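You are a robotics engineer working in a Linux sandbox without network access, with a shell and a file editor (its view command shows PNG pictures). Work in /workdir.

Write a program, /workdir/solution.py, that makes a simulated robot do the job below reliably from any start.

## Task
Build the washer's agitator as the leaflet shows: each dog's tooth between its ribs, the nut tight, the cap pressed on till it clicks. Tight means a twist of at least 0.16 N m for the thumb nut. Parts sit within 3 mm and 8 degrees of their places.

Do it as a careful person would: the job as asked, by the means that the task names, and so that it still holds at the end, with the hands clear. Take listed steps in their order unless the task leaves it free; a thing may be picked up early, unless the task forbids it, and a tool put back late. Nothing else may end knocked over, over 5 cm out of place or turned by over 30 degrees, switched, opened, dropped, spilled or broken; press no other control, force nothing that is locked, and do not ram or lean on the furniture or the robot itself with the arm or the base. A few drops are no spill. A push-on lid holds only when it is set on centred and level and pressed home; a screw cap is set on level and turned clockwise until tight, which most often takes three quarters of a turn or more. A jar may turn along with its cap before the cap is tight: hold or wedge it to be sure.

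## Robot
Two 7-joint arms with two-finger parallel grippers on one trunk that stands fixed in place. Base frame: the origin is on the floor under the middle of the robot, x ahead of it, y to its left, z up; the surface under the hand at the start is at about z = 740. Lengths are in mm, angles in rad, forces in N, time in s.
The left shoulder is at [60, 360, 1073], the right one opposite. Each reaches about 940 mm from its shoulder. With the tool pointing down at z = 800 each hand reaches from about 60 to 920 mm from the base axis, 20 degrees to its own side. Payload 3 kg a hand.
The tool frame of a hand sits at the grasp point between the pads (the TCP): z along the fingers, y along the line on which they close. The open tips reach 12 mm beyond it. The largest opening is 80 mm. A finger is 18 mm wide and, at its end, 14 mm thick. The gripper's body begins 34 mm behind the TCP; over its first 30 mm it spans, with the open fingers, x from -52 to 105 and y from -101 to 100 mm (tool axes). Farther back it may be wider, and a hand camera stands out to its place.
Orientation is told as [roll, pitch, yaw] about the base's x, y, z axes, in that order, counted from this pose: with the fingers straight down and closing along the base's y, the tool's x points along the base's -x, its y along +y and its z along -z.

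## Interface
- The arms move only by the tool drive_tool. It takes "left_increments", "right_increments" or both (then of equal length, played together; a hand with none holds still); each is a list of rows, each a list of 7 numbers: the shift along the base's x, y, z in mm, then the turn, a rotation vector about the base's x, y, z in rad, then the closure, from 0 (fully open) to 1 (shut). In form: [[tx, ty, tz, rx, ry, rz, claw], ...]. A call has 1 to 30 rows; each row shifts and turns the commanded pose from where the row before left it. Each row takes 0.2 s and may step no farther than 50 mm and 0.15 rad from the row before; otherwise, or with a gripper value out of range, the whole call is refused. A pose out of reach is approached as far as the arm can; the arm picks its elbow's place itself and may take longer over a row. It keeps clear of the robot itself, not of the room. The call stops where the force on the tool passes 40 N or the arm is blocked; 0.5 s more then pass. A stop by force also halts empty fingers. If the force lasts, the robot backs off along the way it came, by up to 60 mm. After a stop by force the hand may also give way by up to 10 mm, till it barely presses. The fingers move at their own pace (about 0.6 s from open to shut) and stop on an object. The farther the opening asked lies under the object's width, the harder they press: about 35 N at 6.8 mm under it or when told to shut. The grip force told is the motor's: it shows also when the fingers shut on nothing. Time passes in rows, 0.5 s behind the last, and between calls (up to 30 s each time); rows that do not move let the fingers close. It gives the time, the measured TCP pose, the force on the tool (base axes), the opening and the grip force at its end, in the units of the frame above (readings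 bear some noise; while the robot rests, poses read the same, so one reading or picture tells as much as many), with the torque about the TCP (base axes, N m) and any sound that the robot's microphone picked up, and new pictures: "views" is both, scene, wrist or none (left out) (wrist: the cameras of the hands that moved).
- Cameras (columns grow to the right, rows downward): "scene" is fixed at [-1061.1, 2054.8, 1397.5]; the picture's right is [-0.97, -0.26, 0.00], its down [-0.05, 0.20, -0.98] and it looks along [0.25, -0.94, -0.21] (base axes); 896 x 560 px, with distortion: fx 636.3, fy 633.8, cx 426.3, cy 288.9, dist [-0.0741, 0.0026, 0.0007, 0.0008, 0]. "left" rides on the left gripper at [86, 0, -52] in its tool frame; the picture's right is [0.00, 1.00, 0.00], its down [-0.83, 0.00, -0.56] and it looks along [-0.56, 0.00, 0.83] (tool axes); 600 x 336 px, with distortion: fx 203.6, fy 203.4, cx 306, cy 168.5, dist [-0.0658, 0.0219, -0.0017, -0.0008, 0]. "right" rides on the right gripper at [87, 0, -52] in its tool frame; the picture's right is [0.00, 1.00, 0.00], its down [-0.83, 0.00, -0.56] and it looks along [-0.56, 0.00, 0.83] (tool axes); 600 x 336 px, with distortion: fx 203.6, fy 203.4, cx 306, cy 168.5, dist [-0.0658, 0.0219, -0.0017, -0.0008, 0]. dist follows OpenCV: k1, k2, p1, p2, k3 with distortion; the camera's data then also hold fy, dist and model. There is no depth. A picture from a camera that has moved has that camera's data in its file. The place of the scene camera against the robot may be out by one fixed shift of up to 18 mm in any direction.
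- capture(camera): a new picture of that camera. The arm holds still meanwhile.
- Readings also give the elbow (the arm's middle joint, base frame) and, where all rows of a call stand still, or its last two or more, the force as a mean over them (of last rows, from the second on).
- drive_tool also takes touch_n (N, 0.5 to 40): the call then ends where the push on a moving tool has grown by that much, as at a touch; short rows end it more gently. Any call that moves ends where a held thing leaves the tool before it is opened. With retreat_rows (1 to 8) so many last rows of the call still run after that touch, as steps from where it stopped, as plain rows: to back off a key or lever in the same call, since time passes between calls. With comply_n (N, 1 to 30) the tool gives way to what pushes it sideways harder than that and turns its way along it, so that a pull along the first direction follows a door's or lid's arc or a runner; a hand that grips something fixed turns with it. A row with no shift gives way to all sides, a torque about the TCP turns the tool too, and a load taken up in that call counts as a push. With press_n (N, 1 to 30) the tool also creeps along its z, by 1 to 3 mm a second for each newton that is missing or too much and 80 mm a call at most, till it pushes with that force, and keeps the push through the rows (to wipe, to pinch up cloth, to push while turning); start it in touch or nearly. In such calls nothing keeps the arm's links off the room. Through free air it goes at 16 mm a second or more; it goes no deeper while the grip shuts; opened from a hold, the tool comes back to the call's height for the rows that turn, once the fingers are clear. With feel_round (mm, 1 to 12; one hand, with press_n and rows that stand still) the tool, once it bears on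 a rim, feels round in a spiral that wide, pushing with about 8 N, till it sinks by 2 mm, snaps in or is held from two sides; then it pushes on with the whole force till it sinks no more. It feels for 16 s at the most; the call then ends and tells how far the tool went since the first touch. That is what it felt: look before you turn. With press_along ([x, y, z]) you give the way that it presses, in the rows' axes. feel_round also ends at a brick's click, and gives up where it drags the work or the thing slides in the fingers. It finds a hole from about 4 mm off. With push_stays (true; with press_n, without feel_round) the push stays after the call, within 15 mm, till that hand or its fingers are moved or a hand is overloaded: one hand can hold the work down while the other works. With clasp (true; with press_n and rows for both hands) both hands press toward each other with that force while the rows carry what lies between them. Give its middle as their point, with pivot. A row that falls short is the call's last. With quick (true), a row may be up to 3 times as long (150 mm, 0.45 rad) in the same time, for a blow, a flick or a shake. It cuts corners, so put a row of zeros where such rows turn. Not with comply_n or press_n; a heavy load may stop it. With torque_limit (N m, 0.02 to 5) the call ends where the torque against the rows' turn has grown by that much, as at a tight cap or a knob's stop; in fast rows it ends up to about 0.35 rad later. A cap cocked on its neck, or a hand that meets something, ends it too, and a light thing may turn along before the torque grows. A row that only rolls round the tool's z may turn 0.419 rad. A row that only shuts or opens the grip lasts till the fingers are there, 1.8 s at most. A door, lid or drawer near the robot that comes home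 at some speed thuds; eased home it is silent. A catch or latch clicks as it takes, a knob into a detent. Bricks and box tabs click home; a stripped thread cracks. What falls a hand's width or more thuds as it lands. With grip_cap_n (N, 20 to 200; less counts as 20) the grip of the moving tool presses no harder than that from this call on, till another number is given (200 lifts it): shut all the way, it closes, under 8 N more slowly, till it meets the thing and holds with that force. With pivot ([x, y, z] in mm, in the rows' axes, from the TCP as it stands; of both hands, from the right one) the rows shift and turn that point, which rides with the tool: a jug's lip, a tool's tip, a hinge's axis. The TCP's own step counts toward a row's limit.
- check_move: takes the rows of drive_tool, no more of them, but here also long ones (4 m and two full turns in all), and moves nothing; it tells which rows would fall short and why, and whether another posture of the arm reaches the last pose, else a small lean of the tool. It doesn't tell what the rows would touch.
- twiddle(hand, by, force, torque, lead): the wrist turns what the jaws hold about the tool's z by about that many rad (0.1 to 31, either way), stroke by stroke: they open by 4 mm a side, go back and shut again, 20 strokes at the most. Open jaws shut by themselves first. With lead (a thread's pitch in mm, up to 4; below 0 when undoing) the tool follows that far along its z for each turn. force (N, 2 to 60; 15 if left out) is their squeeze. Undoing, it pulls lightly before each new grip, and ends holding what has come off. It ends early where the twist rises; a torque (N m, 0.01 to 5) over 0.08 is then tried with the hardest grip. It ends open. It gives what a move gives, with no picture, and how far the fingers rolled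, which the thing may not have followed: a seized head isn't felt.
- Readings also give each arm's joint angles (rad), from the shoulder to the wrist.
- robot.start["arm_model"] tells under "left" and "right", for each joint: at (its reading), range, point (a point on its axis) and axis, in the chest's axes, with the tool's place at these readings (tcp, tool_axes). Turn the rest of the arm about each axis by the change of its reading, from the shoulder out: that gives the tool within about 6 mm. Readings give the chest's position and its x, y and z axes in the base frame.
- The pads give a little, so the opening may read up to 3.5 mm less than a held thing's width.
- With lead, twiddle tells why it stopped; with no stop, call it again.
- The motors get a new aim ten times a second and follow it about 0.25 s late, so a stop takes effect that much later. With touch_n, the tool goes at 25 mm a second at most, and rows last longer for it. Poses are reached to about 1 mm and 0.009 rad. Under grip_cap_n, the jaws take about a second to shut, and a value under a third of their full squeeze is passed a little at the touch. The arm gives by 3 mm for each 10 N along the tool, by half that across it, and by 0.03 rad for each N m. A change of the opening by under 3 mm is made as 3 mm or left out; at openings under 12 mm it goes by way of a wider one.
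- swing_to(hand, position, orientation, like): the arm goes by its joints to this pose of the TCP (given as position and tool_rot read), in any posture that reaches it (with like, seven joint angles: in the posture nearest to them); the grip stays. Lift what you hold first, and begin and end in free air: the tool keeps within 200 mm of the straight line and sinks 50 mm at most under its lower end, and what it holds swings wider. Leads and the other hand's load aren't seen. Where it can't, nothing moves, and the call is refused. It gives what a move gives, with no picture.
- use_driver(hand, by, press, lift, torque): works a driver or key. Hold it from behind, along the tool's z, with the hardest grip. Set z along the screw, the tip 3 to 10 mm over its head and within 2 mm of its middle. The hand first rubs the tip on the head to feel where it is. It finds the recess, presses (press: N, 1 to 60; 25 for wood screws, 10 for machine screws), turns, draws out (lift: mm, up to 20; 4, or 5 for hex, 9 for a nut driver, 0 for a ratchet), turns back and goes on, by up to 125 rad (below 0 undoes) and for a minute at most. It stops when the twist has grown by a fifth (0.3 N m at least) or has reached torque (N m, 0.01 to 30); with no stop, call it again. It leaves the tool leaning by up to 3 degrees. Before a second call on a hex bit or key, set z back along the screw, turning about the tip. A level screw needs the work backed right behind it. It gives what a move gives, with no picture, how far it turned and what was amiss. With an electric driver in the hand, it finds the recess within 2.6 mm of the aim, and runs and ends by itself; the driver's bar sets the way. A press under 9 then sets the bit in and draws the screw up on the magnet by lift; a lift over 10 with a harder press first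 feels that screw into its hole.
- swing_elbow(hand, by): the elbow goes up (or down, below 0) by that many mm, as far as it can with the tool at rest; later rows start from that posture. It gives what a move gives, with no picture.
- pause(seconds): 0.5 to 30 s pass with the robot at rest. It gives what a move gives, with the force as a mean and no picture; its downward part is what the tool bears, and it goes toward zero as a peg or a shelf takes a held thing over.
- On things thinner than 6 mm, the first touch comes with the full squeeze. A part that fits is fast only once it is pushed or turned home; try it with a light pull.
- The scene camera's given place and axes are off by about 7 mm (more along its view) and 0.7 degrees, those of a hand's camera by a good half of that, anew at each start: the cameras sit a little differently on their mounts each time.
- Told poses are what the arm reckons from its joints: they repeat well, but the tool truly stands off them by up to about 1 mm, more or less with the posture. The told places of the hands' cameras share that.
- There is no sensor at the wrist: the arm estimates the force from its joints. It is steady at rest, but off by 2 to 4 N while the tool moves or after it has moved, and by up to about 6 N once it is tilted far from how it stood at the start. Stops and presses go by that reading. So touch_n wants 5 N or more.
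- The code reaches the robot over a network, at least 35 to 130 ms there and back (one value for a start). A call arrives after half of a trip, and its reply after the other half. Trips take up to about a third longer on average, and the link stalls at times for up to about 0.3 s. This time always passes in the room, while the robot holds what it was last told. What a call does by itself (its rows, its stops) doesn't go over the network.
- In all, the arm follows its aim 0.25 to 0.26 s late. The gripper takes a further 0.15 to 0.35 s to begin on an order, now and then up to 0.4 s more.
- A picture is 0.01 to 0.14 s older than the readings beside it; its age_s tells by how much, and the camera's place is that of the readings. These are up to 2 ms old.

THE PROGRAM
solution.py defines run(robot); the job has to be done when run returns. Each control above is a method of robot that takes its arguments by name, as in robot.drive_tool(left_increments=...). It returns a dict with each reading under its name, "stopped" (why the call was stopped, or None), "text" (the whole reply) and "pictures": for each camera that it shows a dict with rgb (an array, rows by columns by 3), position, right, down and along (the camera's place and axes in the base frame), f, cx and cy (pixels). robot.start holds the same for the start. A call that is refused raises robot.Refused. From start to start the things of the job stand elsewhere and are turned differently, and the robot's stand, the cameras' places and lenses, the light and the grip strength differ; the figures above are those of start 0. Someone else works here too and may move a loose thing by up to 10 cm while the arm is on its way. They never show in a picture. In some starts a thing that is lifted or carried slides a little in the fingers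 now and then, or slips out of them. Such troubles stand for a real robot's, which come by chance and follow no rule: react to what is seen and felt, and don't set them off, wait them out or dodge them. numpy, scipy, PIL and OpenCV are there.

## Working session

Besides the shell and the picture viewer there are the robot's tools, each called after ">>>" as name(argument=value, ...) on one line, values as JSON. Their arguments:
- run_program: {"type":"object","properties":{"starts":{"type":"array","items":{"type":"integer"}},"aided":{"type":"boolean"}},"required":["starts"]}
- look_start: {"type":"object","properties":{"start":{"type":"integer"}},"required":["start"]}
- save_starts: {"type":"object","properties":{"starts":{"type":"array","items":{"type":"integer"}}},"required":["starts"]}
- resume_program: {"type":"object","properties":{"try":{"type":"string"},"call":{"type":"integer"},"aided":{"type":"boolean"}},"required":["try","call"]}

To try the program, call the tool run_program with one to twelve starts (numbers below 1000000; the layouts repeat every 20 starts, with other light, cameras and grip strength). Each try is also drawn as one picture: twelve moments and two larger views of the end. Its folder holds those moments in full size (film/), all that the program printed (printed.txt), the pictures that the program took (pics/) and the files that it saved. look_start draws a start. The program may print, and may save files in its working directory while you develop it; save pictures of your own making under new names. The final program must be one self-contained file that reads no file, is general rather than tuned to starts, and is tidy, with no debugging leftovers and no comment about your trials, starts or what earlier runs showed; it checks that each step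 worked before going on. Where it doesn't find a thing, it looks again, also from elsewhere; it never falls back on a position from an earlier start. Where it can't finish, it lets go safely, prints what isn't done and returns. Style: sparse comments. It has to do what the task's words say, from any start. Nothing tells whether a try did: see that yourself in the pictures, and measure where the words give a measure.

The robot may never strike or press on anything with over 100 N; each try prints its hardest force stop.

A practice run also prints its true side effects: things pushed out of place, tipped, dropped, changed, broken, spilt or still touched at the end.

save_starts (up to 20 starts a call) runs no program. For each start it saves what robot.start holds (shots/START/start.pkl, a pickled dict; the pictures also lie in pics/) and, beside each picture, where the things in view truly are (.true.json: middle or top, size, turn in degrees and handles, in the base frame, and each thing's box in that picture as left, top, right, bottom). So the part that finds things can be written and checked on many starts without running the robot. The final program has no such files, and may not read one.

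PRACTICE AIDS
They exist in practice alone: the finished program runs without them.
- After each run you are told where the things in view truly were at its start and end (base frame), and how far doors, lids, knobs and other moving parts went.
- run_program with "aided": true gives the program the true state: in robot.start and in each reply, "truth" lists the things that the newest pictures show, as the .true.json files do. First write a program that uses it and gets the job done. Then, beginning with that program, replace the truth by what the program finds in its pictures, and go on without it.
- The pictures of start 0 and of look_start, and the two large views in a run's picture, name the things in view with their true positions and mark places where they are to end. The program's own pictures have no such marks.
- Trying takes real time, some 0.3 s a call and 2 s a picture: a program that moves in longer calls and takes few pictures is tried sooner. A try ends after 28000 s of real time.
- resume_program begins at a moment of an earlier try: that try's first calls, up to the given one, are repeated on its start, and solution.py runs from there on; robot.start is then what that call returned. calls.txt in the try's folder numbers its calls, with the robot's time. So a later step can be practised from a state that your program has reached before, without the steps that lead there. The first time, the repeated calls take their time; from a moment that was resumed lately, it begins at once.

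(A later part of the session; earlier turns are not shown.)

```bash
cd /workdir/dev; cat p_shot.py
```

```text
# ---------------------------------------------------------------- seeing

def sample(image, pixels):
    return cv2.remap(image, pixels.astype(np.float32), None, cv2.INTER_CUBIC, borderMode=cv2.BORDER_REPLICATE)


def finger_boxes(gap):
    """Boxes around the fingers, in the tool's frame."""
    half = [((-9, 0, -5), (9, 14.5, 11)), ((-9, 0, -13), (9, 20.5, -5)), ((-9, 9, -36), (9, 27, -13))]
    return [(box(*corners) + [0, gap / 2, 0]) * [1, side, 1] for corners in half for side in (-1, 1)]


class Camera:
    """What is learnt about a hand's camera: its shift and turn on the mount, and how it renders the table's wood."""

    def __init__(self):
        self.mount = np.zeros(6)
        self.doubt = 7.0
        self.wood = None


class Shot:
    """A picture from a hand's camera."""

    def __init__(self, picture, camera, tool, gap):
        self.picture, self.camera, self.tool = picture, camera, tool
        axes = np.c_[picture["right"], picture["down"], picture["along"]]
        self.told = np.array(picture["position"]), turn(turn_of(axes))
        self.fingers = Shape(finger_boxes(gap))
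        rgb = cv2.GaussianBlur(picture["rgb"].astype(np.float32), (0, 0), 0.6)
        self.bands = rgb @ np.float32([[0.3, 0.7, -0.4], [0.3, -0.7, -0.4], [0.3, 0.0, 0.8]])
        self.tint = np.log(cv2.GaussianBlur(rgb, (0, 0), 0.6) + 8) @ np.float32([[1, -0.65, 1 / 3], [0, 1, 1 / 3], [-1, -0.35, 1 / 3]])
        if camera.wood is None:
            camera.wood = self.wood()

    def wood(self):
        """The tint of the table, which is the warmest large surface."""
        spots = np.stack(np.meshgrid(np.arange(350, 700, 10), np.arange(-450, 450, 10), TABLE), -1).reshape(-1, 3)
        tints = sample(self.tint, self.project(spots[self.sees(spots)])[None])[0]
        return np.median(tints[abs(tints[:, 0] - np.percentile(tints[:, 0], 85)) < 0.15], axis=0)

    @property
    def pose(self):
        p, R = self.told
        return p + R @ self.camera.mount[:3], R @ turn(self.camera.mount[3:])

    def project(self, points):
        p, R = self.pose
        local = (points - p) @ R
        x, y = np.moveaxis(np.clip(local[..., :2] / np.maximum(local[..., 2:], 1), -2.2, 2.2), -1, 0)
        k1, k2, p1, p2, k3 = self.picture["dist"]
        r2 = x * x + y * y
        scale = 1 + r2 * (k1 + r2 * (k2 + r2 * k3))
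        return np.stack([self.picture["f"] * (x * scale + 2 * p1 * x * y + p2 * (r2 + 2 * x * x)) + self.picture["cx"],
                         self.picture["fy"] * (y * scale + 2 * p2 * x * y + p1 * (r2 + 2 * y * y)) + self.picture["cy"]], -1)

    def sees(self, points, others=()):
        """Which of the points are in the picture and hidden neither by the fingers nor by the other things."""
        eye, (p, R) = self.pose[0], self.tool
        pixels = self.project(points)
        seen = ((pixels > 3) & (pixels < np.array(self.tint.shape[1::-1]) - 4)).all(1)
        seen[seen] = ~self.fingers.hides((points[seen] - p) @ R, (eye - p) @ R, 0.5 + self.camera.doubt / 2)
        for other in others:
            if other.kind is not TRAY:
                seen[seen] = ~other.shape.hides(other.local(points[seen]), other.local(eye), 0.6)
        return seen

    def outline(self, thing, others=()):
        """The points of a thing's edges that show, their normals in the picture and their lengths in pixels."""
        around = {part for other in [thing, *others] for part in other.parts}
        pieces = []
        for part in thing.parts:
            points, spans = part.shape.outline(part.local(self.pose[0]))
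            points, spans = part.world(points), spans @ part.R.T
            pieces.append(np.stack([points, spans])[:, self.sees(points, around - {part})])
        points, spans = np.concatenate(pieces, 1)
        along = self.project(points + spans / 2) - self.project(points - spans / 2)
        lengths = np.linalg.norm(along, axis=1) + 1e-9
        return points, along[:, ::-1] * [-1, 1] / lengths[:, None], lengths

    def edges(self, points, normals, reach):
        """How many pixels along each normal the clearest edge lies, and how clear it is (0 to 1)."""
        if not len(points):
            return np.zeros((2, 0))
        steps = np.arange(-reach - 1, reach + 1.1, 0.5)
        lines = self.project(points)[:, None] + normals[:, None] * steps[:, None]
        profile = np.mean([sample(self.bands, lines + k * normals[:, None, ::-1] * [-1, 1]) for k in (-1, 0, 1)], axis=0)
        slope = np.linalg.norm(profile[:, 2:] - profile[:, :-2], axis=2) / np.sqrt(profile[..., :1].mean(1) + 10)
        left, middle, right = slope[:, :-2], slope[:, 1:-1], slope[:, 2:]
        merit = np.where((middle >= left) & (middle >= right), middle * np.exp(-(steps[2:-2] / reach) ** 2), 0)
        best = np.arange(len(points)), merit.argmax(1)
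        offsets = steps[2:-2][best[1]] + 0.25 * ((left - right) / np.minimum(left - 2 * middle + right, -1e-6))[best].clip(-1, 1)
        return offsets, np.where(merit[best] > 0, np.clip((middle[best] - 0.15) / 0.5, 0, 1), 0)

    def match(self, thing, others=()):
        """The share of a thing's outline that lies on edges in the picture."""
        points, normals, lengths = self.outline(thing, others)
        offsets, clarity = self.edges(points, normals, 1.5)
        return (lengths * clarity * np.exp(-offsets ** 2)).sum() / (lengths.sum() + 5)

    def likeness(self, kind):
        """A picture that is 1 where the colour is the kind's, 0 where it is not, and 0.5 over the fingers and the margin."""
        low, high = np.array(kind.colour).T + self.camera.wood
        like = ((self.tint > low) & (self.tint < high)).all(2).astype(np.float32)
        for corners in self.fingers.solids:
            outline = cv2.convexHull(self.project(corners @ self.tool[1].T + self.tool[0]).astype(np.int32))
            cv2.fillConvexPoly(like, outline, 0.5)
        like[[0, -1]] = like[:, [0, -1]] = 0.5
        return like

    def read(self, image, points):
        u, v = np.moveaxis(self.project(points).round().astype(int), -1, 0)
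        return image[v.clip(0, image.shape[0] - 1), u.clip(0, image.shape[1] - 1)]

    def shows(self, thing, others=()):
        """Whether the thing is there by its edges and colour; None where too little of it is in view."""
        skin = thing.world(thing.shape.skin(0.8))
        skin = skin[self.sees(skin, {part for other in others for part in other.parts} - set(thing.parts))]
        if len(skin) < 12:
            return None
        return bool(self.match(thing, others) > 0.55 and self.read(self.likeness(thing.kind), skin).mean() > 0.4)


def fit(shots, things, leeway, reaches, others=(), calibrate=False):
    """Moves the things, within their leeway in their own axes, till their edges lie on those in the shots."""
    camera = shots[0].camera
    spread = np.r_[np.resize(leeway, 6 * len(things)), np.repeat([6, 0.008], 3) * calibrate] + 1e-7
    total = np.r_[np.zeros(6 * len(things)), camera.mount * calibrate]
    for reach in reaches:
        slopes, offsets, weights = [], [], []
        for shot, (k, thing) in itertools.product(shots, enumerate(things)):
            points, normals, lengths = shot.outline(thing, [*things, *others])
            offset, clarity = shot.edges(points, normals, reach)
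            moved = shot.project(points[:, None] + 0.01 * np.eye(3)) - shot.project(points)[:, None]
            pull = (moved * normals[:, None]).sum(2) / 0.01
            eye, R = shot.pose
            slope = np.zeros((len(points), len(total)))
            slope[:, 6 * k:6 * k + 6] = np.c_[pull @ thing.R, np.cross(points - thing.p, pull) @ thing.R]
            slope[:, -6:] = -np.c_[pull @ R, np.cross(points - eye, pull) @ R]
            slopes.append(slope * spread)
            offsets.append(offset)
            weights.append(clarity * lengths)
        J, offsets, weights = np.vstack(slopes), np.concatenate(offsets), np.concatenate(weights)
        step, scale = np.zeros(len(total)), max(0.4, reach / 5)
        for wider in (4, 2, 1, 1, 1):
            w = weights / (1 + ((offsets - J @ step) / (scale * wider)) ** 2) ** 2 / (2 * scale) ** 2
            step = np.linalg.solve(J.T @ (J * w[:, None]) + np.eye(len(total)), J.T @ (w * offsets) - total / spread)
        total += step * spread
        for thing, move in zip(things, (step * spread).reshape(-1, 6)):
            thing.put(thing.world(move[:3]), thing.R @ turn(move[3:]))
        if calibrate:
            camera.mount = total[-6:].copy()


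def calibrate(shots, base, trays):
    """Finds how the camera sits on its mount from shots of the base and trays; tells whether all shots agree."""
    leeway = [20, 20, 1, 0, 0, 0.3]
    fit(shots, [base, *trays], leeway, (12, 10, 8, 6, 4), calibrate=True)
    base.put(base.p, max(spin(base.yaw + wrap(QUARTER_TURN, QUARTER)),
                         key=lambda R: sum(shot.match(base.copy().put(base.p, R)) for shot in shots)))
    for thing in (base, *trays):
        thing.put(np.r_[thing.p[:2], TABLE], thing.R)
    fit(shots, [base, *trays], leeway, (4, 3, 2, 2, 1.5, 1.5), calibrate=True)
    return min(shot.match(base) for shot in shots) > 0.5
```

```bash
cd /workdir/dev; cat p_room.py; cat p_hand.py; cat ba_old/p_room.py | head -120
```

```text
# ---------------------------------------------------------------- the things on the table

class Room:
    """The things on the table, as they were last seen."""

    def __init__(self, things=()):
        self.things = list(things)

    def without(self, *things):
        return Room(t for t in self.things if t not in things)

    def all(self, kind):
        return [t for t in self.things if t.kind is kind]

    def floor(self, kind, spots):
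        """The height of what a thing of this kind would stand on at each of the spots."""
        height = np.full(len(spots), TABLE)
        for tray in self.all(TRAY) if kind not in (TRAY, BASE, LEAFLET) else ():
            inside = (abs(tray.local(np.c_[spots[:, :2], height])) < tray.shape.high)[:, :2].all(1)
            height[inside] = TABLE + TRAY_FLOOR
        return height

    def stand(self, shot, thing, reaches):
        """Fits a thing that stands upright; tells whether the shot shows it there."""
        thing.put(np.r_[thing.p[:2], self.floor(thing.kind, thing.p[None])], spin(thing.yaw))
        fit([shot], [thing], [20, 20, shot.camera.doubt, 0, 0, 0.4 * (len(thing.kind.yaws) > 1)], reaches, self.things)
        return shot.shows(thing, self.things)

    def confirm(self, shot, thing):
        """Whether a known thing is still about where it was (None: out of view); if so its pose is renewed."""
        twin = thing.copy()
        seen = self.without(thing).stand(shot, twin, (5, 3, 2, 1.5, 1.5))
        if seen:
            thing.put(twin.p, twin.R)
        return seen

    def search(self, shot, model):
        """The things like the model that the shot shows where nothing is known to be, the clearest first."""
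        kind, shape = model.kind, model.shape
        like, step = shot.likeness(kind), min(shape.size / 6, 15)
        ahead = np.arange(650, 1050, step) if kind is LEAFLET else np.arange(260, 900, step)
        spots = np.stack(np.meshgrid(ahead, np.arange(-620, 620, step), 0.0), -1).reshape(-1, 3)
        spots[:, 2] = self.floor(kind, spots) + shape.middle[2]
        if kind is not LEAFLET:
            spots = spots[shot.read(like, spots[:, None] + shape.skin(0.7, 6) - shape.middle).mean(1) > 0.55]
            spots = spots[shot.sees(spots, [part for thing in self.things for part in thing.parts])]
        inner, outer = (shape.skin(scale * kind.bulk) - shape.middle for scale in (0.78, 1.3))
        scores = np.array([shot.read(like, spots[:, None] + inner @ R.T).mean(1) - 0.7 * shot.read(like, spots[:, None] + outer @ R.T).mean(1)
                           for R in spin(np.array(kind.yaws))])
        found = []
        for _ in range(4 + kind.count):
            if not (scores > 0.25).any():
                break
            near = np.linalg.norm(spots - spots[scores.max(0).argmax()], axis=1) < shape.size * 0.7
            tries = []
            for yaw, score in zip(kind.yaws, scores[:, near]):
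                if score.max() > scores.max() - 0.25:
                    tries.append(model.copy().put(spots[near][score.argmax()] - spin(yaw) @ shape.middle, spin(yaw)))
                    self.stand(shot, tries[-1], (8, 5, 3) if shape.size > 50 else (5, 3, 2))
            scores[:, near] = 0
            best = max(tries, key=lambda thing: shot.match(thing, self.things))
            if self.stand(shot, best, (3, 2, 1.5, 1.5)):
                found.append(best)
        found.sort(key=lambda thing: -shot.match(thing, self.things))
        return [t for k, t in enumerate(found) if all(np.linalg.norm(t.p - other.p) > 0.9 * shape.size for other in found[:k])]

    def update(self, shot, kinds):
        """Looks for things of these kinds, known or not, and gives those that the shot shows."""
        shown = []
        for kind in kinds:
            seen = {thing: self.confirm(shot, thing) for thing in self.all(kind)}
            shown += [thing for thing in seen if seen[thing]]
            gone = [thing for thing in seen if not seen[thing]]
            unknown = kind.count - sum(part.kind is kind for thing in self.things for part in thing.parts)
            if not unknown and False not in seen.values():
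                continue
            model = gone[0] if gone else Thing(kind, np.zeros(3), np.eye(3))
            for k, new in enumerate(self.without(*gone).search(shot, model)[:unknown + len(gone)]):
                if k < unknown:
                    self.things.append(new)
                    shown.append(new)
                else:
                    old = min(gone, key=lambda thing: np.linalg.norm(thing.p - new.p) + 200 * (seen[thing] is None))
                    gone.remove(old)
                    shown.append(old.put(new.p, spin(old.yaw + wrap(new.yaw - old.yaw, QUARTER) if kind is BASE else new.yaw)))
        return shown

    def distance(self, points):
        least = np.full(points.shape[:-1], 500.0)
        for part in (part for thing in self.things for part in thing.parts if part.kind is not TRAY):
            least = np.minimum(least, part.shape.distance(part.local(points)))
        return least

    def clearance(self, routes, points):
        """The least distance that points of the tool keep from everything, along each of the routes."""
        least = np.full(len(routes), 500.0)
        for step in [routes[:, 0]] + between(routes, 30, 0.3):
            p, R = pose_of(step)
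            least = np.minimum(least, self.distance(p[:, None] + points @ R.transpose(0, 2, 1)).min(1))
        return least

# ---------------------------------------------------------------- moving

class Hand:
    """One arm with its gripper and camera."""

    def __init__(self, robot, side):
        self.robot, self.side = robot, side
        self.chain = Chain(robot.start["arm_model"][side], np.array(robot.start["chest position"]))
        self.perch = np.array([450.0, self.chain.side * 400, TABLE + 380])
        self.camera = Camera()
        self.closure = 0.0
        self.aim = np.zeros(5)
        self.read(robot.start)
        self.aim = self.station

    def read(self, reply):
        self.text, self.stopped, self.pictures = reply["text"], reply["stopped"], reply.get("pictures")
        self.p = np.array(reply[self.side + "_position"], float)
        self.R = Rotation.from_euler("xyz", reply[self.side + "_tool_rot"]).as_matrix() @ DOWNWARD
        _, tilt, azimuth = reply[self.side + "_tool_rot"]
        self.station = np.r_[self.p, self.aim[3] + wrap(azimuth - self.aim[3]), tilt]
        self.gap = reply[self.side + "_finger_gap"]
        self.force = np.array(reply[self.side + "_wrist_force"])
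        self.torque = np.array(reply[self.side + "_ft_torque"])
        self.joints = np.array(reply[self.side + "_joint angles"])
        return reply

    def drive(self, rows, **options):
        rows = [[*map(float, row), self.closure] for row in rows]
        for k in range(0, len(rows), 30):
            self.read(self.robot.drive_tool(**{self.side + "_increments": rows[k:k + 30]}, **options))
            if self.stopped:
                break

    def rows(self, stations, step):
        poses = [pose_of(s) for s in [self.aim] + between(np.array([self.aim, *stations]), step, 0.14)]
        return [[*(p1 - p0), *turn_of(R1 @ R0.T)] for (p0, R0), (p1, R1) in zip(poses, poses[1:])] + [np.zeros(6)]

    def move(self, *stations, gap=None, step=45):
        """Goes through free air by way of the stations."""
        if gap is not None:
            self.closure = 1 - gap / 80
        rows = self.rows(stations, step)
        self.aim = np.array([self.aim, *stations][-1])
        self.drive(rows)
        if self.stopped:
            self.aim = self.station
            raise Upset("the %s hand was stopped: %s" % (self.side, self.stopped))
        if np.linalg.norm(self.p - self.aim[:3]) > 8 or abs(self.station - self.aim)[3:].max() > 0.08:
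            self.forget_aim()
            raise Upset("the %s hand fell short of its aim" % self.side)

    def forget_aim(self):
        """Brings the commanded pose back to where the hand stands."""
        self.drive(self.rows([self.station], 45))
        self.aim = self.station

    def settle(self, station, step=45):
        """Goes to a station and takes out the error that the arm is left with."""
        self.move(station, step=step)
        for _ in range(2):
            p, R = pose_of(station)
            shift, twist = p - self.p, turn_of(R @ self.R.T)
            if np.linalg.norm(shift) < 0.45 and np.linalg.norm(twist) < 0.007:
                break
            self.drive([np.r_[shift, twist] * 0.8, np.zeros(6)])

    def lower(self, z, force, step=4):
        """Goes straight down to a height or to a touch; tells whether it touched."""
        goal = raised(self.aim, z - self.aim[2])
        rows = self.rows([goal], step)[:-1] or [np.zeros(6)]
        self.aim = goal
        self.drive(rows, touch_n=force)
        if self.stopped:
            self.aim = self.station if "now the measured" in self.stopped else raised(goal, self.p[2] - z)
        return bool(self.stopped)

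    def look(self):
        self.drive([np.zeros(6)], views="wrist")
        return Shot(self.pictures[self.side], self.camera, (self.p, self.R), self.gap)

    def leads(self, routes, room):
        """Routes that go up, across and down from here to the given ones, turning either way round."""
        found = []
        for k, route in enumerate(routes):
            for whole in (-1, 0, 1):
                shift = wrap(route[0, 3] - self.aim[3]) + self.aim[3] - route[0, 3] + whole * 2 * math.pi
                shifted = route + [0, 0, 0, shift, 0]
                if abs(shifted[0, 3] - self.aim[3]) < 4.5:
                    top = max(self.aim[2], route[0, 2])
                    found.append((k, [self.aim, raised(self.aim, top - self.aim[2]), raised(shifted[0], top - route[0, 2]), *shifted]))
        owner, whole_routes = np.array([k for k, _ in found]), np.array([r for _, r in found])
        ease = self.chain.follow(np.tile(self.joints, (len(owner), 1)), whole_routes, room)
        clear = room.clearance(whole_routes[:, 1:4], hand_points(80 * (1 - self.closure)))
        return owner, whole_routes, np.minimum(ease, clear / 50)

    def begin(self, routes, room, costs=0.0):
        """Picks the route that the arm follows best and goes to its first station; gives its number and stations."""
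        routes = np.array(routes)
        costs = np.zeros(len(routes)) + costs
        owner, whole, ease = self.leads(routes, room)
        turns = abs(whole[:, 3, 3] - self.aim[3])
        merit = np.minimum(ease, 0.4) - costs[owner] - 0.01 * turns
        best = merit.argmax()
        if ease[best] < 0.3 or costs[owner[best]] > costs.min() + 0.05:
            perched = np.concatenate([routes[:, :1], routes[:, :1], routes], 1)
            perched[:, 0, :3], perched[:, 1, 2] = self.perch, np.maximum(self.perch[2] - 80, routes[:, 0, 2])
            q, others = self.chain.postures(perched[:, 0])
            fresh = self.chain.follow(q, perched[others], room)
            gain = np.minimum(fresh, 0.4) + 0.05 * fresh - costs[others]
            k = gain.argmax()
            if gain[k] > merit[best] + 0.08 and fresh[k] > 0:
                self.swing(perched[others[k], 0], q[k], room)
                self.move(*perched[others[k], 1:3])
                return others[k], routes[others[k]]
        if ease[best] <= 0:
            raise Upset("the %s arm finds no way there" % self.side)
        self.move(*whole[best, 1:4])
        return owner[best], whole[best, 3:]

    def rest(self, room):
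        """Goes to the perch, which is high above everything."""
        if np.linalg.norm(self.p - self.perch) < 10:
            return
        stations = [[*self.perch, self.aim[3] + a, tilt] for a in np.arange(-4, 5) * 0.5 for tilt in (self.aim[4], 0.0)]
        _, whole, ease = self.leads(np.array(stations)[:, None], room)
        self.move(*whole[(np.minimum(ease, 0.3) - 0.01 * abs(whole[:, 3, 3] - self.aim[3])).argmax(), 1:])

    def swing(self, station, posture, room):
        self.rest(room)
        try:
            self.read(self.robot.swing_to(hand=self.side, position=station[:3].tolist(), like=posture.tolist(),
                                          orientation=[0.0, float(station[4]), float(wrap(station[3]))]))
        except self.robot.Refused as refusal:
            raise Upset("the %s arm cannot swing round: %s" % (self.side, refusal))
        self.aim = self.station if self.stopped else station
        if self.stopped:
            raise Upset("the %s hand was stopped: %s" % (self.side, self.stopped))


# ---------------------------------------------------------------- keeping clear

def finger_boxes(gap):
    """Boxes (low corner, high corner) around the fingers, in the tool's frame."""
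    half = np.array([[[-9, 0, -5], [9, 14.5, 11]], [[-9, 9, -13], [9, 20.5, -5]], [[-9, 11, -36], [9, 27, -13]]]) + [0, gap / 2, 0]
    return np.concatenate([half, np.sort(half * [1, -1, 1], axis=1)])


def hand_points(gap):
    """Points on the hand where it may meet something, in the tool's frame."""
    body = [[[-20, -101, -75], [20, 101, -34]], [[-52, -16, -82], [-27, 16, -46]], [[73, -13, -85], [108, 13, -52]]]
    points = []
    for low, high in np.concatenate([finger_boxes(gap), body]):
        grid = [np.linspace(low[k], high[k], int((high[k] - low[k]) / step) + 2) for k, step in enumerate((14, 10, 45))]
        points += list(itertools.product(*grid))
    return np.array(points)


class Room:
    """The things on the table, as they were last seen."""

    def __init__(self, things=()):
        self.things = list(things)

    def without(self, *things):
        return Room(t for t in self.things if t not in things)

    def all(self, *kinds):
        return [t for t in self.things if t.kind in kinds]

    def distance(self, points):
        least = np.full(points.shape[:-1], 500.0)
        for thing in self.things:
            least = np.minimum(least, SHAPES[thing.kind].distance((points - thing.p) @ thing.R))
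        return least

    def clearance(self, routes, points):
        """The least distance that points of the tool keep from everything, along each of the routes."""
        least = np.full(len(routes), 500.0)
        for step in [routes[:, 0]] + between(routes, 30, 0.3):
            p, R = pose_of(step)
            least = np.minimum(least, self.distance(p[:, None] + points @ R.transpose(0, 2, 1)).min(1))
        return least
```

```bash
cd /workdir/dev; cat dv.py; cat ds.py; cat t7.py; cat t8.py; cat d_collect.py; cat vz.py; cat am.py
```

```text
import sys,os
DEV='/workdir/dev/'
exec(''.join(open(DEV+f).read() for f in ('p_kin.py','p_shape.py','p_shot.py','p_room.py')))
import pickle
from ds import *
import vz
from vz import grid
np.set_printoptions(precision=3,suppress=True,linewidth=170)
def shot(l,cam): return Shot(l,cam,(l['tcp'],l['R']),l['gap'])
def tthing(t):
    k=t['name'].split()[-1]; yaw=rad(t['yaw']); p=np.array(t['centre'][:2]+[t['foot_top_z'][0]],float)
    if k=='dog': yaw+=QUARTER; p-=6*heading(yaw)
    if k=='tray': yaw+=QUARTER
    if k=='leaflet': yaw+=QUARTER; p-=95*heading(yaw)
    return Thing(KN[k],p,spin(yaw))
KN={k.name.split()[-1]:k for k in KINDS}
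PERIOD=dict(base=QUARTER,cam=QUARTER,tray=math.pi,dog=2*math.pi,leaflet=2*math.pi)
def error(t,truth):
    k=t.kind.name.split()[-1]
    c=[tthing(a) for a in truth if a['name'].split()[-1]==k]
    if not c: return np.full(4,999.)
    b=min(c,key=lambda b:np.linalg.norm(b.p-t.p))
    return np.r_[t.p-b.p,np.degrees(wrap(t.yaw-b.yaw,PERIOD[k])) if k in PERIOD else 0]
def overlay(sh,things,size=600,half=None,gain=1.2,others=(),dots=True,reach=None):
    o=[sh.outline(t,[*things,*others]) for t in things]
    P=np.vstack([a[0] for a in o]); N=np.vstack([a[1] for a in o])
    uv=sh.project(P) if len(P) else np.array([[0,0],[600,336.]])
    c=(uv.max(0)+uv.min(0))/2; half=half or (uv.max(0)-uv.min(0)).max()/2+6; s=size/2/half
    im=cv2.warpAffine(sh.picture['rgb'][...,::-1],np.array([[s,0,size/2-s*c[0]],[0,s,size/2-s*c[1]]]),(size,size),flags=cv2.INTER_CUBIC)
    im=np.clip(im*gain,0,255).astype(np.uint8)
    if dots:
        for a in (uv-c)*s+size/2: cv2.circle(im,(int(a[0]*16),int(a[1]*16)),16,(0,255,0),-1,cv2.LINE_AA,4)
    if reach and len(P):
        off,cl=sh.edges(P,N,reach)
        for a,w in zip((uv+N*off[:,None]-c)*s+size/2,cl):
            if w>0.1: cv2.circle(im,(int(a[0]*16),int(a[1]*16)),16,(0,0,255),-1,cv2.LINE_AA,4)
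    return cv2.rotate(im,cv2.ROTATE_180)
def plane(sh,o,u,v,ur,vr,res=0.25,tick=10,gain=1.3):
    a=np.arange(ur[0],ur[1],res); b=np.arange(vr[1],vr[0],-res)
    X=np.array(o)+a[None,:,None]*np.array(u)+b[:,None,None]*np.array(v)
    im=sample(sh.picture['rgb'][...,::-1].copy(),sh.project(X))
    im=np.clip(im*gain,0,255).astype(np.uint8)
    if tick:
        ov=im.copy()
        for t in range(int(np.ceil(ur[0]/tick))*tick,int(ur[1]),tick):
            x=int((t-ur[0])/res); cv2.line(ov,(x,0),(x,im.shape[0]),(0,0,255) if t==0 else (0,255,0),1)
            for i in (im,ov): cv2.putText(i,str(t),(x+1,10),0,0.35,(255,0,0))
        for t in range(int(np.ceil(vr[0]/tick))*tick,int(vr[1]),tick):
            y=int((vr[1]-t)/res); cv2.line(ov,(0,y),(im.shape[1],y),(0,0,255) if t==0 else (0,255,0),1)
            for i in (im,ov): cv2.putText(i,str(t),(0,y-1),0,0.35,(255,0,0))
        im=cv2.addWeighted(im,0.75,ov,0.25,0)
    return im
def calib(s,side):
    cam=Camera(); shots=[shot(l,cam) for l in get(s,'base',side)]
    b=tthing(true(s,'base'))
    fit(shots,[b],[20,20,1,0,0,0.2],(12,10,8,6,4,3,2,2,1.5),calibrate=True)
    return cam,b
def full(sh,things,scale=1,like=None):
    im=sh.picture['rgb'][...,::-1].copy()
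    if like is not None: im=(im*(0.35+0.65*sh.likeness(like)[...,None])).astype(np.uint8)
    im=cv2.resize(im,None,fx=scale,fy=scale,interpolation=cv2.INTER_CUBIC)
    for t in things:
        for a in (sh.project(sh.outline(t,things)[0])+.5)*scale: 
            if 0<=a[1]<im.shape[0] and 0<=a[0]<im.shape[1]: im[int(a[1]),int(a[0])]=(0,255,0)
    return cv2.rotate(im,cv2.ROTATE_180)
import pickle,glob,numpy as np
LOGS={int(f.split('start')[-1].split('/')[0]):pickle.load(open(f,'rb')) for f in sorted(glob.glob('/workdir/runs/01[56]*/log.pkl'))}
def get(s,name,side=None): return [l for l in LOGS[s] if l['name'].startswith(name) and side in (None,l['side'])]
def true(s,name):
    return [t for l in LOGS[s] for t in l['truth'] if t['name'].endswith(name)][0]
from dv import *
import time
WW=pickle.load(open('W.pkl','rb'))
def rep(room,sh,truth): return ' '.join('%s %.1f/%.0f %.2f;'%(t.kind.name.split()[-1][:4],np.hypot(*error(t,truth)[:2]),error(t,truth)[3],sh.match(t,room.things)) for t in room.things)
for s in LOGS:
  for side in('left','right'):
    truth=[t for l in LOGS[s] if l['name'].startswith(('wide','tray')) for t in l['truth']]
    cam=Camera(); l=get(s,'wide',side)[0]; sh=shot(l,cam); room=Room(); t=time.time()
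    room.update(sh,(TRAY,BASE))
    shots=[shot(l,cam) for l in get(s,'base',side) if l['name'][-1] in '012345']
    ok=calibrate(shots,room.all(BASE)[0],room.all(TRAY)); cam.doubt=0.7
    print(s,side,ok,len(shots),round(time.time()-t,1),(cam.mount-WW[s,side][0])*[1,1,1,57.3,57.3,57.3],np.round([a.match(room.all(BASE)[0]) for a in shots],2),error(room.all(BASE)[0],truth))
    room.update(sh,KINDS)
    print('    ',len(room.things),rep(room,sh,truth))
from dv import *
from vz import load
cams={}
for side in('left','right'):
    cam=cams[side]=Camera(); room=Room(); room.update(shot(get(0,'wide',side)[0],cam),(TRAY,BASE))
    calibrate([shot(l,cam) for l in get(0,'base',side) if l['name'][-1] in '012345'],room.all(BASE)[0],room.all(TRAY)); cam.doubt=0.7
    B=room.all(BASE)[0]
ims=[]
SEAT={RING:78.8,CAM:87.8,AUGER:75.3,BEARING:180.3,NUT:188.3}
def assembly(kinds):
    b=B.copy()
    for k in kinds: b.riders.append(Thing(k,b.p+UP*SEAT[k],b.R))
    return b
cases=[('008','ring',['held','hover','mid','low'],RING,44,2.5,16,[]),('009','cam',['hover','mid','low'],CAM,44,2.5,22.6,[RING]),
 ('010','dog0',['high'],DOG,20,-2,22.4,[RING,CAM]),('010','dog1',['high'],DOG,20,-2,22.4,[RING,CAM]),('010','dog2',['high'],DOG,20,-2,22.4,[RING,CAM]),
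 ('011','aug',['grip','high','side','over','1','3'],AUGER,0,0,100,[RING,CAM]),('012','brg',['grip','high','over','3'],BEARING,0,0,13.5,[AUGER]),('012','nut',['grip','high','over','3'],NUT,0,0,14.5,[AUGER,BEARING]),('013','cap',['grip','high','over','3','4'],CAP,0,0,32,[AUGER,BEARING,NUT])]
for run,n,names,kind,tilt,out,up,on in cases:
    for m in names:
        l=load(run,n+'_'+m); sh=shot(l,cams['left' if kind in(RING,CAM,DOG) else 'right'])
        az=math.atan2(l['R'][1,1],l['R'][0,1])-QUARTER
        p=l['tcp']-heading(az)*out-UP*up; yaw=az
        if kind is DOG: yaw=az+QUARTER; p=p-6*heading(yaw)
        t=Thing(kind,p,spin(yaw)); b=assembly(on); ref=t.copy()
        fit([sh],[t],[3,3,3,0.005,0.005,0.05*(len(kind.yaws)>1)],(5,3,2,1.5,1.5),[b])
        u=ref.copy(); fit([sh],[u],[5,5,5,0.1,0.1,0.05*(len(kind.yaws)>1)],(5,3,2,1.5,1.5,1.5,1.5),[b])
        fit([sh],[b],[5,5,3,0.002,0.002,0.05],(5,3,2,1.5,1.5),[t])
        Z=spin(az); ax=b.world(UP*(t.p[2]-b.p[2]))
        print(n,m,'part',((t.p-ref.p)@Z).round(2),round(sh.match(t,[b]),2),'loose',((u.p-ref.p)@Z).round(2),np.degrees(turn_of(u.R@ref.R.T)@Z).round(1),round(sh.match(u,[b]),2),'base',((b.p-B.p)@Z).round(2),round(sh.match(b,[t]),2),'rel',((t.p-ax)@Z).round(2)[:2],round(t.p[2]-b.p[2],1))
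        if m in('hover','high','over','side') and n not in('dog1','dog2'): ims.append(full(sh,[t,b],2)[100:600,350:850])
grid(ims[:12],4)
import pickle,time
class Camera: pass
class Shot:
    def __init__(s,*a): pass
class Sh:
    def __init__(s,f): s.distance=f
def cyl(*l): return Sh(lambda P: np.min([np.maximum(np.hypot(P[...,0],P[...,1])-r,P[...,2]-h) for r,h in l],0))
SHAPES={'base':cyl((100,12),(85,45),(65,65),(50,80),(8,203)),'ring':cyl((24,9)),'cam':cyl((41,18)),'dog':cyl((13,18)),'auger':cyl((64,45),(28,105)),'cap':cyl((29,46)),'nut':cyl((16,15)),'bearing':cyl((16,8)),
 'leaflet':Sh(lambda P: np.max([abs(P[...,0])-210,P[...,2]-265,(-96-P[...,1])+0.3*P[...,2]],0))}
class T:
    def __init__(s,k,p,yaw): s.kind,s.p,s.R,s.yaw=k,np.array(p,float),spin(yaw),yaw
def run(robot):
    H={s:Hand(robot,s) for s in('left','right')}; things={}; log=[]
    def note(tr):
        for t in tr:
            k=[k for k in SHAPES if k in t['name'] and 'tray' not in t['name']]
            if k and t['name'].split()[-1]==k[-1] or k and t['name'].split()[-1] in k:
                k=t['name'].split()[-1]; things[(k,)+(tuple(t['centre']) if k=='dog' else ())]=T(k,t['centre'][:2]+[t['foot_top_z'][0]],rad(t['yaw']))
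    def snap(h,name):
        r=h.read(robot.drive_tool(**{h.side+'_increments':[[0]*6+[h.closure]]},views='wrist')); note(r['truth'])
        log.append(dict(r['pictures'][h.side],name=name,side=h.side,tcp=h.p,R=h.R,gap=h.gap,truth=r['truth'],q=h.joints))
    room=lambda: Room(things.values())
    note(robot.start['truth'])
    def view(h,at,dist,tilt,azs,name,gap=None):
        st=[]
        for a in azs:
            s=np.array([0,0,0,a,tilt]); R=pose_of(s)[1]
            s[:3]=at-R@(np.array([86.5,0,-52])+dist*np.array([-0.56,0,0.83])); st.append([s])
        try:
            h.begin(st,room())
            if gap is not None: h.move(gap=gap)
            snap(h,name)
        except Upset as e: print(name,e)
    for h in H.values(): h.rest(room())
    for h in H.values():
        view(h,np.array([520,h.chain.side*120,740]),470,rad(34),[0.0],'wide')
        h.rest(room())
    for h in H.values():
        B=things[('base',)].p
        for i,(a,tilt,d) in enumerate([(0,34,260),(90,34,260),(-90,34,260),(0,0,260),(90,0,260),(-90,0,260),(45,10,260),(-135,20,260),(135,20,260)]):
            view(h,B+UP*(110 if tilt>15 else 125),d,rad(tilt),[rad(a)],'base%d'%i,gap=(80,50,20)[i%3])
        tr=[t for l in log for t in l['truth'] if t['name']==('blue ratchet tray' if h.side=='left' else 'blue auger tray')][0]
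        view(h,np.array(tr['centre'],float),290,rad(34),[0.0],'tray',gap=80)
        view(h,np.array(tr['centre'],float),290,rad(34),[rad(-90*h.chain.side)],'tray2')
        for t in list(things.values()):
            G={'ring':(44,16,66),'cam':(44,22.6,48),'dog':(20,22.4,42)} if h.side=='left' else {'auger':(0,100,70),'bearing':(0,13.5,48),'nut':(0,14.5,46),'cap':(0,32,74)}
            if t.kind not in G: continue
            tilt,up,gap=G[t.kind]
            azs={'ring':np.arange(12)*rad(30),'cam':t.yaw+np.arange(4)*QUARTER,'dog':[t.yaw]}.get(t.kind,[0.0])
            R=np.array([[[*(t.p+UP*(up+u)),a,rad(tilt)] for u in (130,35)] for a in azs])
            c=room().without(t).clearance(R,hand_points(gap)); R=R[c>5]
            try:
                k,r=h.begin(R,room()); h.move(r[1],gap=gap); snap(h,t.kind); h.move(r[0])
            except Exception as e: print(t.kind,repr(e),c)
        h.rest(room())
    pickle.dump(log,open('log.pkl','wb'))
import pickle,cv2,numpy as np
def load(run,n):
    import glob
    d=glob.glob(f'/workdir/runs/{run}*')[0]
    return pickle.load(open(f'{d}/{n}.pkl','rb'))
def proj(p,X):
    X=np.asarray(X,float); M=np.array([p['right'],p['down'],p['along']],float)
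    c=(X-np.array(p['position']))@M.T
    x,y=c[...,0]/c[...,2],c[...,1]/c[...,2]
    k1,k2,p1,p2,k3=p['dist']; r2=x*x+y*y; s=1+k1*r2+k2*r2*r2+k3*r2**3
    return np.stack([p['f']*(x*s+2*p1*x*y+p2*(r2+2*x*x))+p['cx'],p['fy']*(y*s+p1*(r2+2*y*y)+2*p2*x*y)+p['cy']],-1)
def crop(p,X,half,size=600,flip=True,gain=1.0):
    u,v=proj(p,X); s=size/(2*half)
    M=np.array([[s,0,size/2-s*u],[0,s,size/2-s*v]])
    im=cv2.warpAffine(p['rgb'][...,::-1],M,(size,size),flags=cv2.INTER_CUBIC)
    im=np.clip(im*gain,0,255).astype(np.uint8)
    return cv2.rotate(im,cv2.ROTATE_180) if flip else im
def grid(ims,n,out='/tmp/a.png'):
    ims=list(ims)
    while len(ims)%n: ims.append(np.zeros_like(ims[0]))
    cv2.imwrite(out,np.vstack([np.hstack(ims[i:i+n]) for i in range(0,len(ims),n)]))
def ortho(p,c,z,half,res=0.15):
    n=int(2*half/res); a=(np.arange(n)-n/2+.5)*res
    X=np.stack([c[0]+a[None,:]+0*a[:,None],c[1]-a[:,None]+0*a[None,:],np.full((n,n),z)],-1)
    uv=proj(p,X).astype(np.float32)
    return cv2.remap(p['rgb'][...,::-1],uv[...,0],uv[...,1],cv2.INTER_CUBIC)
def plane(p,o,u,v,ur,vr,res=0.4,tick=20,gain=1.3):
    a=np.arange(ur[0],ur[1],res); b=np.arange(vr[1],vr[0],-res)
    X=np.array(o)+a[None,:,None]*np.array(u)+b[:,None,None]*np.array(v)
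    uv=proj(p,X).astype(np.float32)
    im=cv2.remap(p['rgb'][...,::-1],uv[...,0],uv[...,1],cv2.INTER_CUBIC)
    im=np.clip(im*gain,0,255).astype(np.uint8)
    if tick:
        ov=im.copy()
        for t in range(int(np.ceil(ur[0]/tick))*tick,int(ur[1]),tick):
            x=int((t-ur[0])/res); cv2.line(ov,(x,0),(x,im.shape[0]),(0,0,255) if t==0 else (0,255,0),1); cv2.putText(im,str(t),(x+1,10),0,0.35,(255,0,0));cv2.putText(ov,str(t),(x+1,10),0,0.35,(255,0,0))
        for t in range(int(np.ceil(vr[0]/tick))*tick,int(vr[1]),tick):
            y=int((vr[1]-t)/res); cv2.line(ov,(0,y),(im.shape[1],y),(0,0,255) if t==0 else (0,255,0),1); cv2.putText(im,str(t),(0,y-1),0,0.35,(255,0,0));cv2.putText(ov,str(t),(0,y-1),0,0.35,(255,0,0))
        im=cv2.addWeighted(im,0.7,ov,0.3,0)
    return im
AM={'left': {'at': [0.01326, -0.23038, 0.02845, 2.22372, 0.00681, 1.14825, 0.03875], 'range': [[-2.86234, 2.86234], [-1.72788, 1.72788], [-2.86234, 2.86234], [0.10472, 3.03687], [-2.86234, 2.86234], [-0.57596, 3.12414], [-3.64774, 2.07694]], 'point': [[60.0, 360.0, 0.0], [60.0, 360.0, 0.0], [-12.2, 361.0, 307.6], [68.1, 357.5, 326.5], [451.8, 342.4, 244.3], [451.8, 342.4, 244.3], [539.8, 339.0, 137.3]], 'axis': [[0.0, 0.0, -1.0], [0.0132, 0.9999, 0.0], [0.2284, -0.003, -0.9736], [0.0409, 0.9991, 0.0065], [-0.9114, 0.0347, 0.4101], [0.0382, 0.9993, 0.0003], [-0.0001, -0.0003, 1.0]], 'slides': [False, False, False, False, False, False, False], 'tcp': [539.8, 339.1, 37.3], 'tool_axes': [[-1.0, -0.0006, -0.0001], [-0.0006, 1.0, 0.0003], [0.0001, 0.0003, -1.0]]}, 'right': {'at': [0.10978, 0.05603, 0.08308, 2.06822, -0.00559, 1.01805, 0.19618], 'range': [[-2.86234, 2.86234], [-1.72788, 1.72788], [-2.86234, 2.86234], [0.10472, 3.03687], [-2.86234, 2.86234], [-0.57596, 3.12414], [-3.64774, 2.07694]],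 'point': [[60.0, -360.0, 0.0], [60.0, -360.0, 0.0], [77.6, -358.1, 315.5], [158.4, -342.3, 310.9], [521.5, -270.7, 179.4], [521.5, -270.7, 179.4], [607.8, -253.6, 72.3]], 'axis': [[0.0, 0.0, 1.0], [-0.1096, 0.994, 0.0], [0.0556, 0.0061, 0.9984], [-0.1916, 0.9815, 0.0046], [0.8346, 0.1654, -0.5254], [-0.1945, 0.9809, -0.0001], [-0.0004, -0.0002, -1.0]], 'slides': [False, False, False, False, False, False, False], 'tcp': [607.8, -253.7, -27.7], 'tool_axes': [[-1.0, 0.0004, 0.0004], [0.0004, 1.0, -0.0002], [-0.0004, -0.0002, -1.0]]}}
```

View /workdir/start0/pics/000_scene.png

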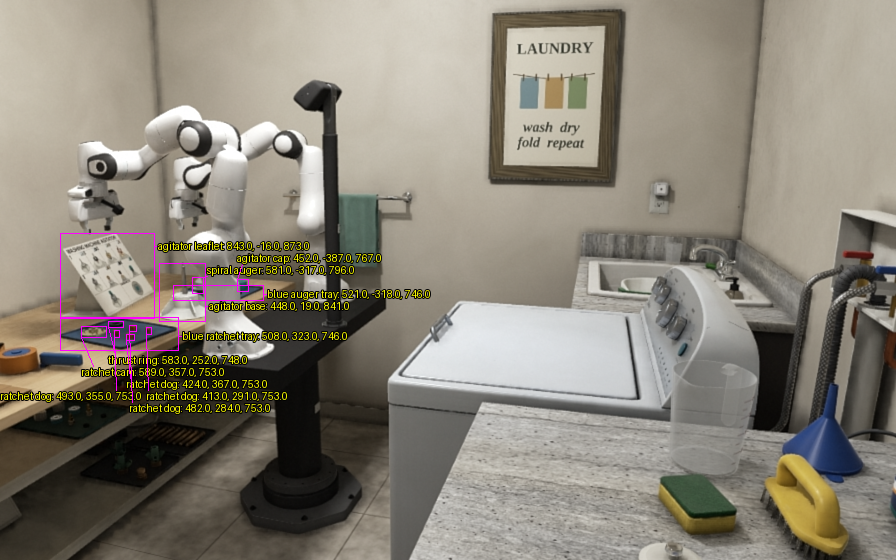

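```bash
cd /workdir; ls runs; cat runs/012_start0/printed.txt | cut -c1-400 | head -80; cat start0/pics/000_right.true.json 2>/dev/null | head -50; ls start0/pics shots/0 shots/0/pics
```

```text
002_start1
003_start0
004_start0
005_start0
006_start0
007_start0
008_start0
009_start0
010_start0
011_start0
012_start0
013_start0
014_start0
014_start16
015_start0
015_start16
016_start10
016_start13
016_start15
016_start3
016_start6
016_start8
017_start15
018_start10
019_start10
pre t 175.2 p [ 445.2 -244.1  789. ] cmd [ 444.3 -244.3  789. ] rot [-0.009, -0.003, -0.005] gap 48.3 0.0 F [ 0.1 -1.1  0.3] [0.26, -0.04, 0.14] None []
down t 177.5 p [ 445.2 -244.2  757.4] cmd [ 444.3 -244.3  757.5] rot [-0.009, -0.003, -0.005] gap 48.3 0.0 F [-1.7 -0.4  0.6] [0.22, -0.18, 0.25] None []
shut t 179.1 p [ 445.2 -244.3  757.5] cmd [ 444.3 -244.3  757.5] rot [-0.009, -0.003, -0.005] gap 30.8 35.1 F [-2.  -0.1  1. ] [0.19, -0.19, 0.3] None []
up t 181.5 p [ 445.1 -243.7  984.1] cmd [ 444.3 -244.3  984. ] rot [-0.009, -0.003, -0.005] gap 30.8 35.1 F [ 0.6 -0.9 -0.6] [0.24, -0.02, 0.18] None []
over t 183.9 p [449.   19.7 967.9] cmd [448.2  19.3 968. ] rot [-0.009, -0.005, -0.005] gap 30.8 35.0 F [ 0.   1.1 -1.8] [-0.07, -0.14, 0.07] None []
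down3 t 186.9 p [449.1  19.3 939.1] cmd [449.1  19.3 939.1] rot [-0.009, -0.003, -0.005] gap 30.8 34.5 F [0.7 2.3 0. ] [-0.05, 0.03, -0.16] stopped in row 12 (right hand): the force on the tool changed by as much as was asked; the commanded pose now lies on the row's line, as far along as the tool got ["stopped in row 12 (right hand): the force on the tool changed by as much as was asked; the comm
open t 188.4 p [449.1  19.3 939.1] cmd [449.1  19.3 939.1] rot [-0.009, -0.003, -0.005] gap 43.9 0.0 F [0.4 2.3 0.6] [-0.08, 0.0, -0.14] None []
pre t 194.4 p [ 420.3 -312.1  794.2] cmd [ 420.  -312.2  794. ] rot [-0.011, -0.005, -0.004] gap 46.9 0.1 F [-0.2  0.2 -0.4] [0.12, -0.15, 0.3] None []
down t 196.9 p [ 419.9 -311.5  758.7] cmd [ 420.  -312.2  758.5] rot [-0.011, -0.005, -0.004] gap 46.9 0.1 F [ 0.9 -0.5  0.1] [0.04, 0.14, 0.12] None []
shut t 198.4 p [ 419.9 -311.5  758.6] cmd [ 420.  -312.2  758.5] rot [-0.011, -0.005, -0.004] gap 30.1 34.7 F [ 1.2 -0.4  0.2] [0.05, 0.17, 0.12] None []
up t 200.9 p [ 419.8 -312.   984.2] cmd [ 420.  -312.2  984. ] rot [-0.011, -0.005, -0.004] gap 30.1 34.9 F [-1.2  0.4  1.7] [0.01, 0.02, -0.07] None []
over t 203.7 p [448.1  19.6 968.6] cmd [448.2  19.3 968. ] rot [-0.011, -0.007, -0.003] gap 30.1 34.5 F [-0.5 -0.1 -0.9] [0.13, -0.06, 0.0] None []
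down3 t 206.5 p [447.8  19.1 950.9] cmd [447.8  19.1 950.9] rot [-0.01, -0.005, -0.004] gap 30.1 34.9 F [ 0.9 -1.8 -0.9] [0.28, -0.02, 0.21] stopped in row 11 (right hand): the force on the tool changed by as much as was asked; the commanded pose now lies on the row's line, as far along as the tool got ["stopped in row 11 (right hand): the force on the tool changed by as much as was asked; the com
tw t 271.3 p [448.4  18.4 947.6] cmd [447.8  19.1 950.9] rot [-0.019, -0.007, -0.878] gap 47.4 0.1 F [ 1.2 -0.4  0.3] [0.09, 0.16, 0.08] None ['fingers rolled: 16.581', 'strokes: 6']
time_s: 271.3
left_position: [449.6, 399.9, 1080.5]
left_tool_rot: [0.003, 0.0, 0.0]
left_wrist_force: [0.5, -0.7, 0.2]
left_mean force: [0.47, -0.69, 0.15]
left_ft_torque: [0.1, 0.0, 0.06]
left_finger_gap: 32.2
left_grip_force: 0.1
left_joint angles: [1.164, -1.052, -1.004, 2.464, -0.829, 1.478, 0.604]
left_elbow: [24.1, 619.0, 1268.0]
right_position: [448.4, 18.4, 947.6]
right_tool_rot: [-0.019, -0.007, -0.878]
right_wrist_force: [1.2, -0.4, 0.3]
right_mean force: [1.24, -0.28, 0.1]
right_ft_torque: [0.09, 0.16, 0.08]
right_finger_gap: 47.4
right_grip_force: 0.1
right_joint angles: [0.578, 0.159, 0.199, 2.208, -0.051, 0.798, 1.688]
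right_elbow: [159.9, -275.0, 1372.0]
chest position: [-0.1, 0.0, 1073.0]
chest axes: [[1.0, 0.0, 0.0], [0.0, 1.0, 0.0], [0.0, 0.0, 1.0]]
fingers rolled: 16.581
strokes: 6
tw t 336.7 p [447.8  19.2 944.8] cmd [447.8  19.1 950.9] rot [-0.011, -0.005, -0.885] gap 46.7 0.1 F [-0.5 -0.2  2.1] [0.27, 0.02, 0.24] None ['fingers rolled: 15.708', 'strokes: 6']
time_s: 336.7
left_position: [449.6, 399.9, 1080.5]
left_tool_rot: [0.003, 0.0, 0.0]
left_wrist_force: [1.6, 0.5, -0.8]
left_mean force: [1.57, 0.57, -0.86]
left_ft_torque: [-0.13, 0.04, -0.04]
left_finger_gap: 32.2
left_grip_force: 0.1
left_joint angles: [1.161, -1.049, -1.004, 2.464, -0.827, 1.477, 0.602]
left_elbow: [24.0, 618.9, 1269.1]
right_position: [447.8, 19.2, 944.8]
right_tool_rot: [-0.011, -0.005, -0.885]
right_wrist_force: [-0.5, -0.2, 2.1]
right_mean force: [-0.58, 0.04, 2.14]
right_ft_torque: [0.27, 0.02, 0.24]
right_finger_gap: 46.7
right_grip_force: 0.1
right_joint angles: [0.55, 0.161, 0.227, 2.218, -0.058, 0.778, 1.7]
right_elbow: [161.1, -276.1, 1372.0]
chest position: [-0.1, 0.0, 1073.0]
chest axes: [[1.0, 0.0, 0.0], [0.0, 1.0, 0.0], [0.0, 0.0, 1.0]]
fingers rolled: 15.708
strokes: 6
tw t 375.4 p [448.4  19.3 943.8] cmd [447.8  19.1 950.9] rot [0.002, 0.011, 0.838] gap 46.7 0.0 F [2.  1.  1.4] [-0.19, 0.28, 0.23] the twist at the wrist rose to the torque asked for ['fingers rolled: 5.445', 'strokes: 4', 'stopped: the twist at the wrist rose to the torque asked for']
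time_s: 375.4
left_position: [449.6, 399.9, 1080.5]
left_tool_rot: [0.003, 0.0, 0.0]
left_wrist_force: [0.8, -0.2, -0.8]
left_mean force: [0.89, -0.13, -0.8]
left_ft_torque: [-0.16, -0.03, 0.05]
left_finger_gap: 32.2
left_grip_force: 0.0
left_joint angles: [1.161, -1.047, -1.002, 2.464, -0.826, 1.475, 0.6]
left_elbow: [23.0, 617.9, 1269.0]
right_position: [448.4, 19.3, 943.8]
right_tool_rot: [0.002, 0.011, 0.838]
right_wrist_force: [2.0, 1.0, 1.4]
right_mean force: [2.22, 0.98, 1.26]
right_ft_torque: [-0.19, 0.28, 0.23]
right_finger_gap: 46.7
right_grip_force: 0.0
right_joint angles: [0.403, 0.171, 0.374, 2.217, -0.087, 0.777, -0.003]
shots/0:
pics
start.pkl

shots/0/pics:
000_left.json
000_left.png
000_left.true.json
000_right.json
000_right.png
000_right.true.json
000_scene.json
000_scene.png
000_scene.true.json

start0/pics:
000_left.json
000_left.png
000_right.json
000_right.png
000_scene.json
000_scene.png
```

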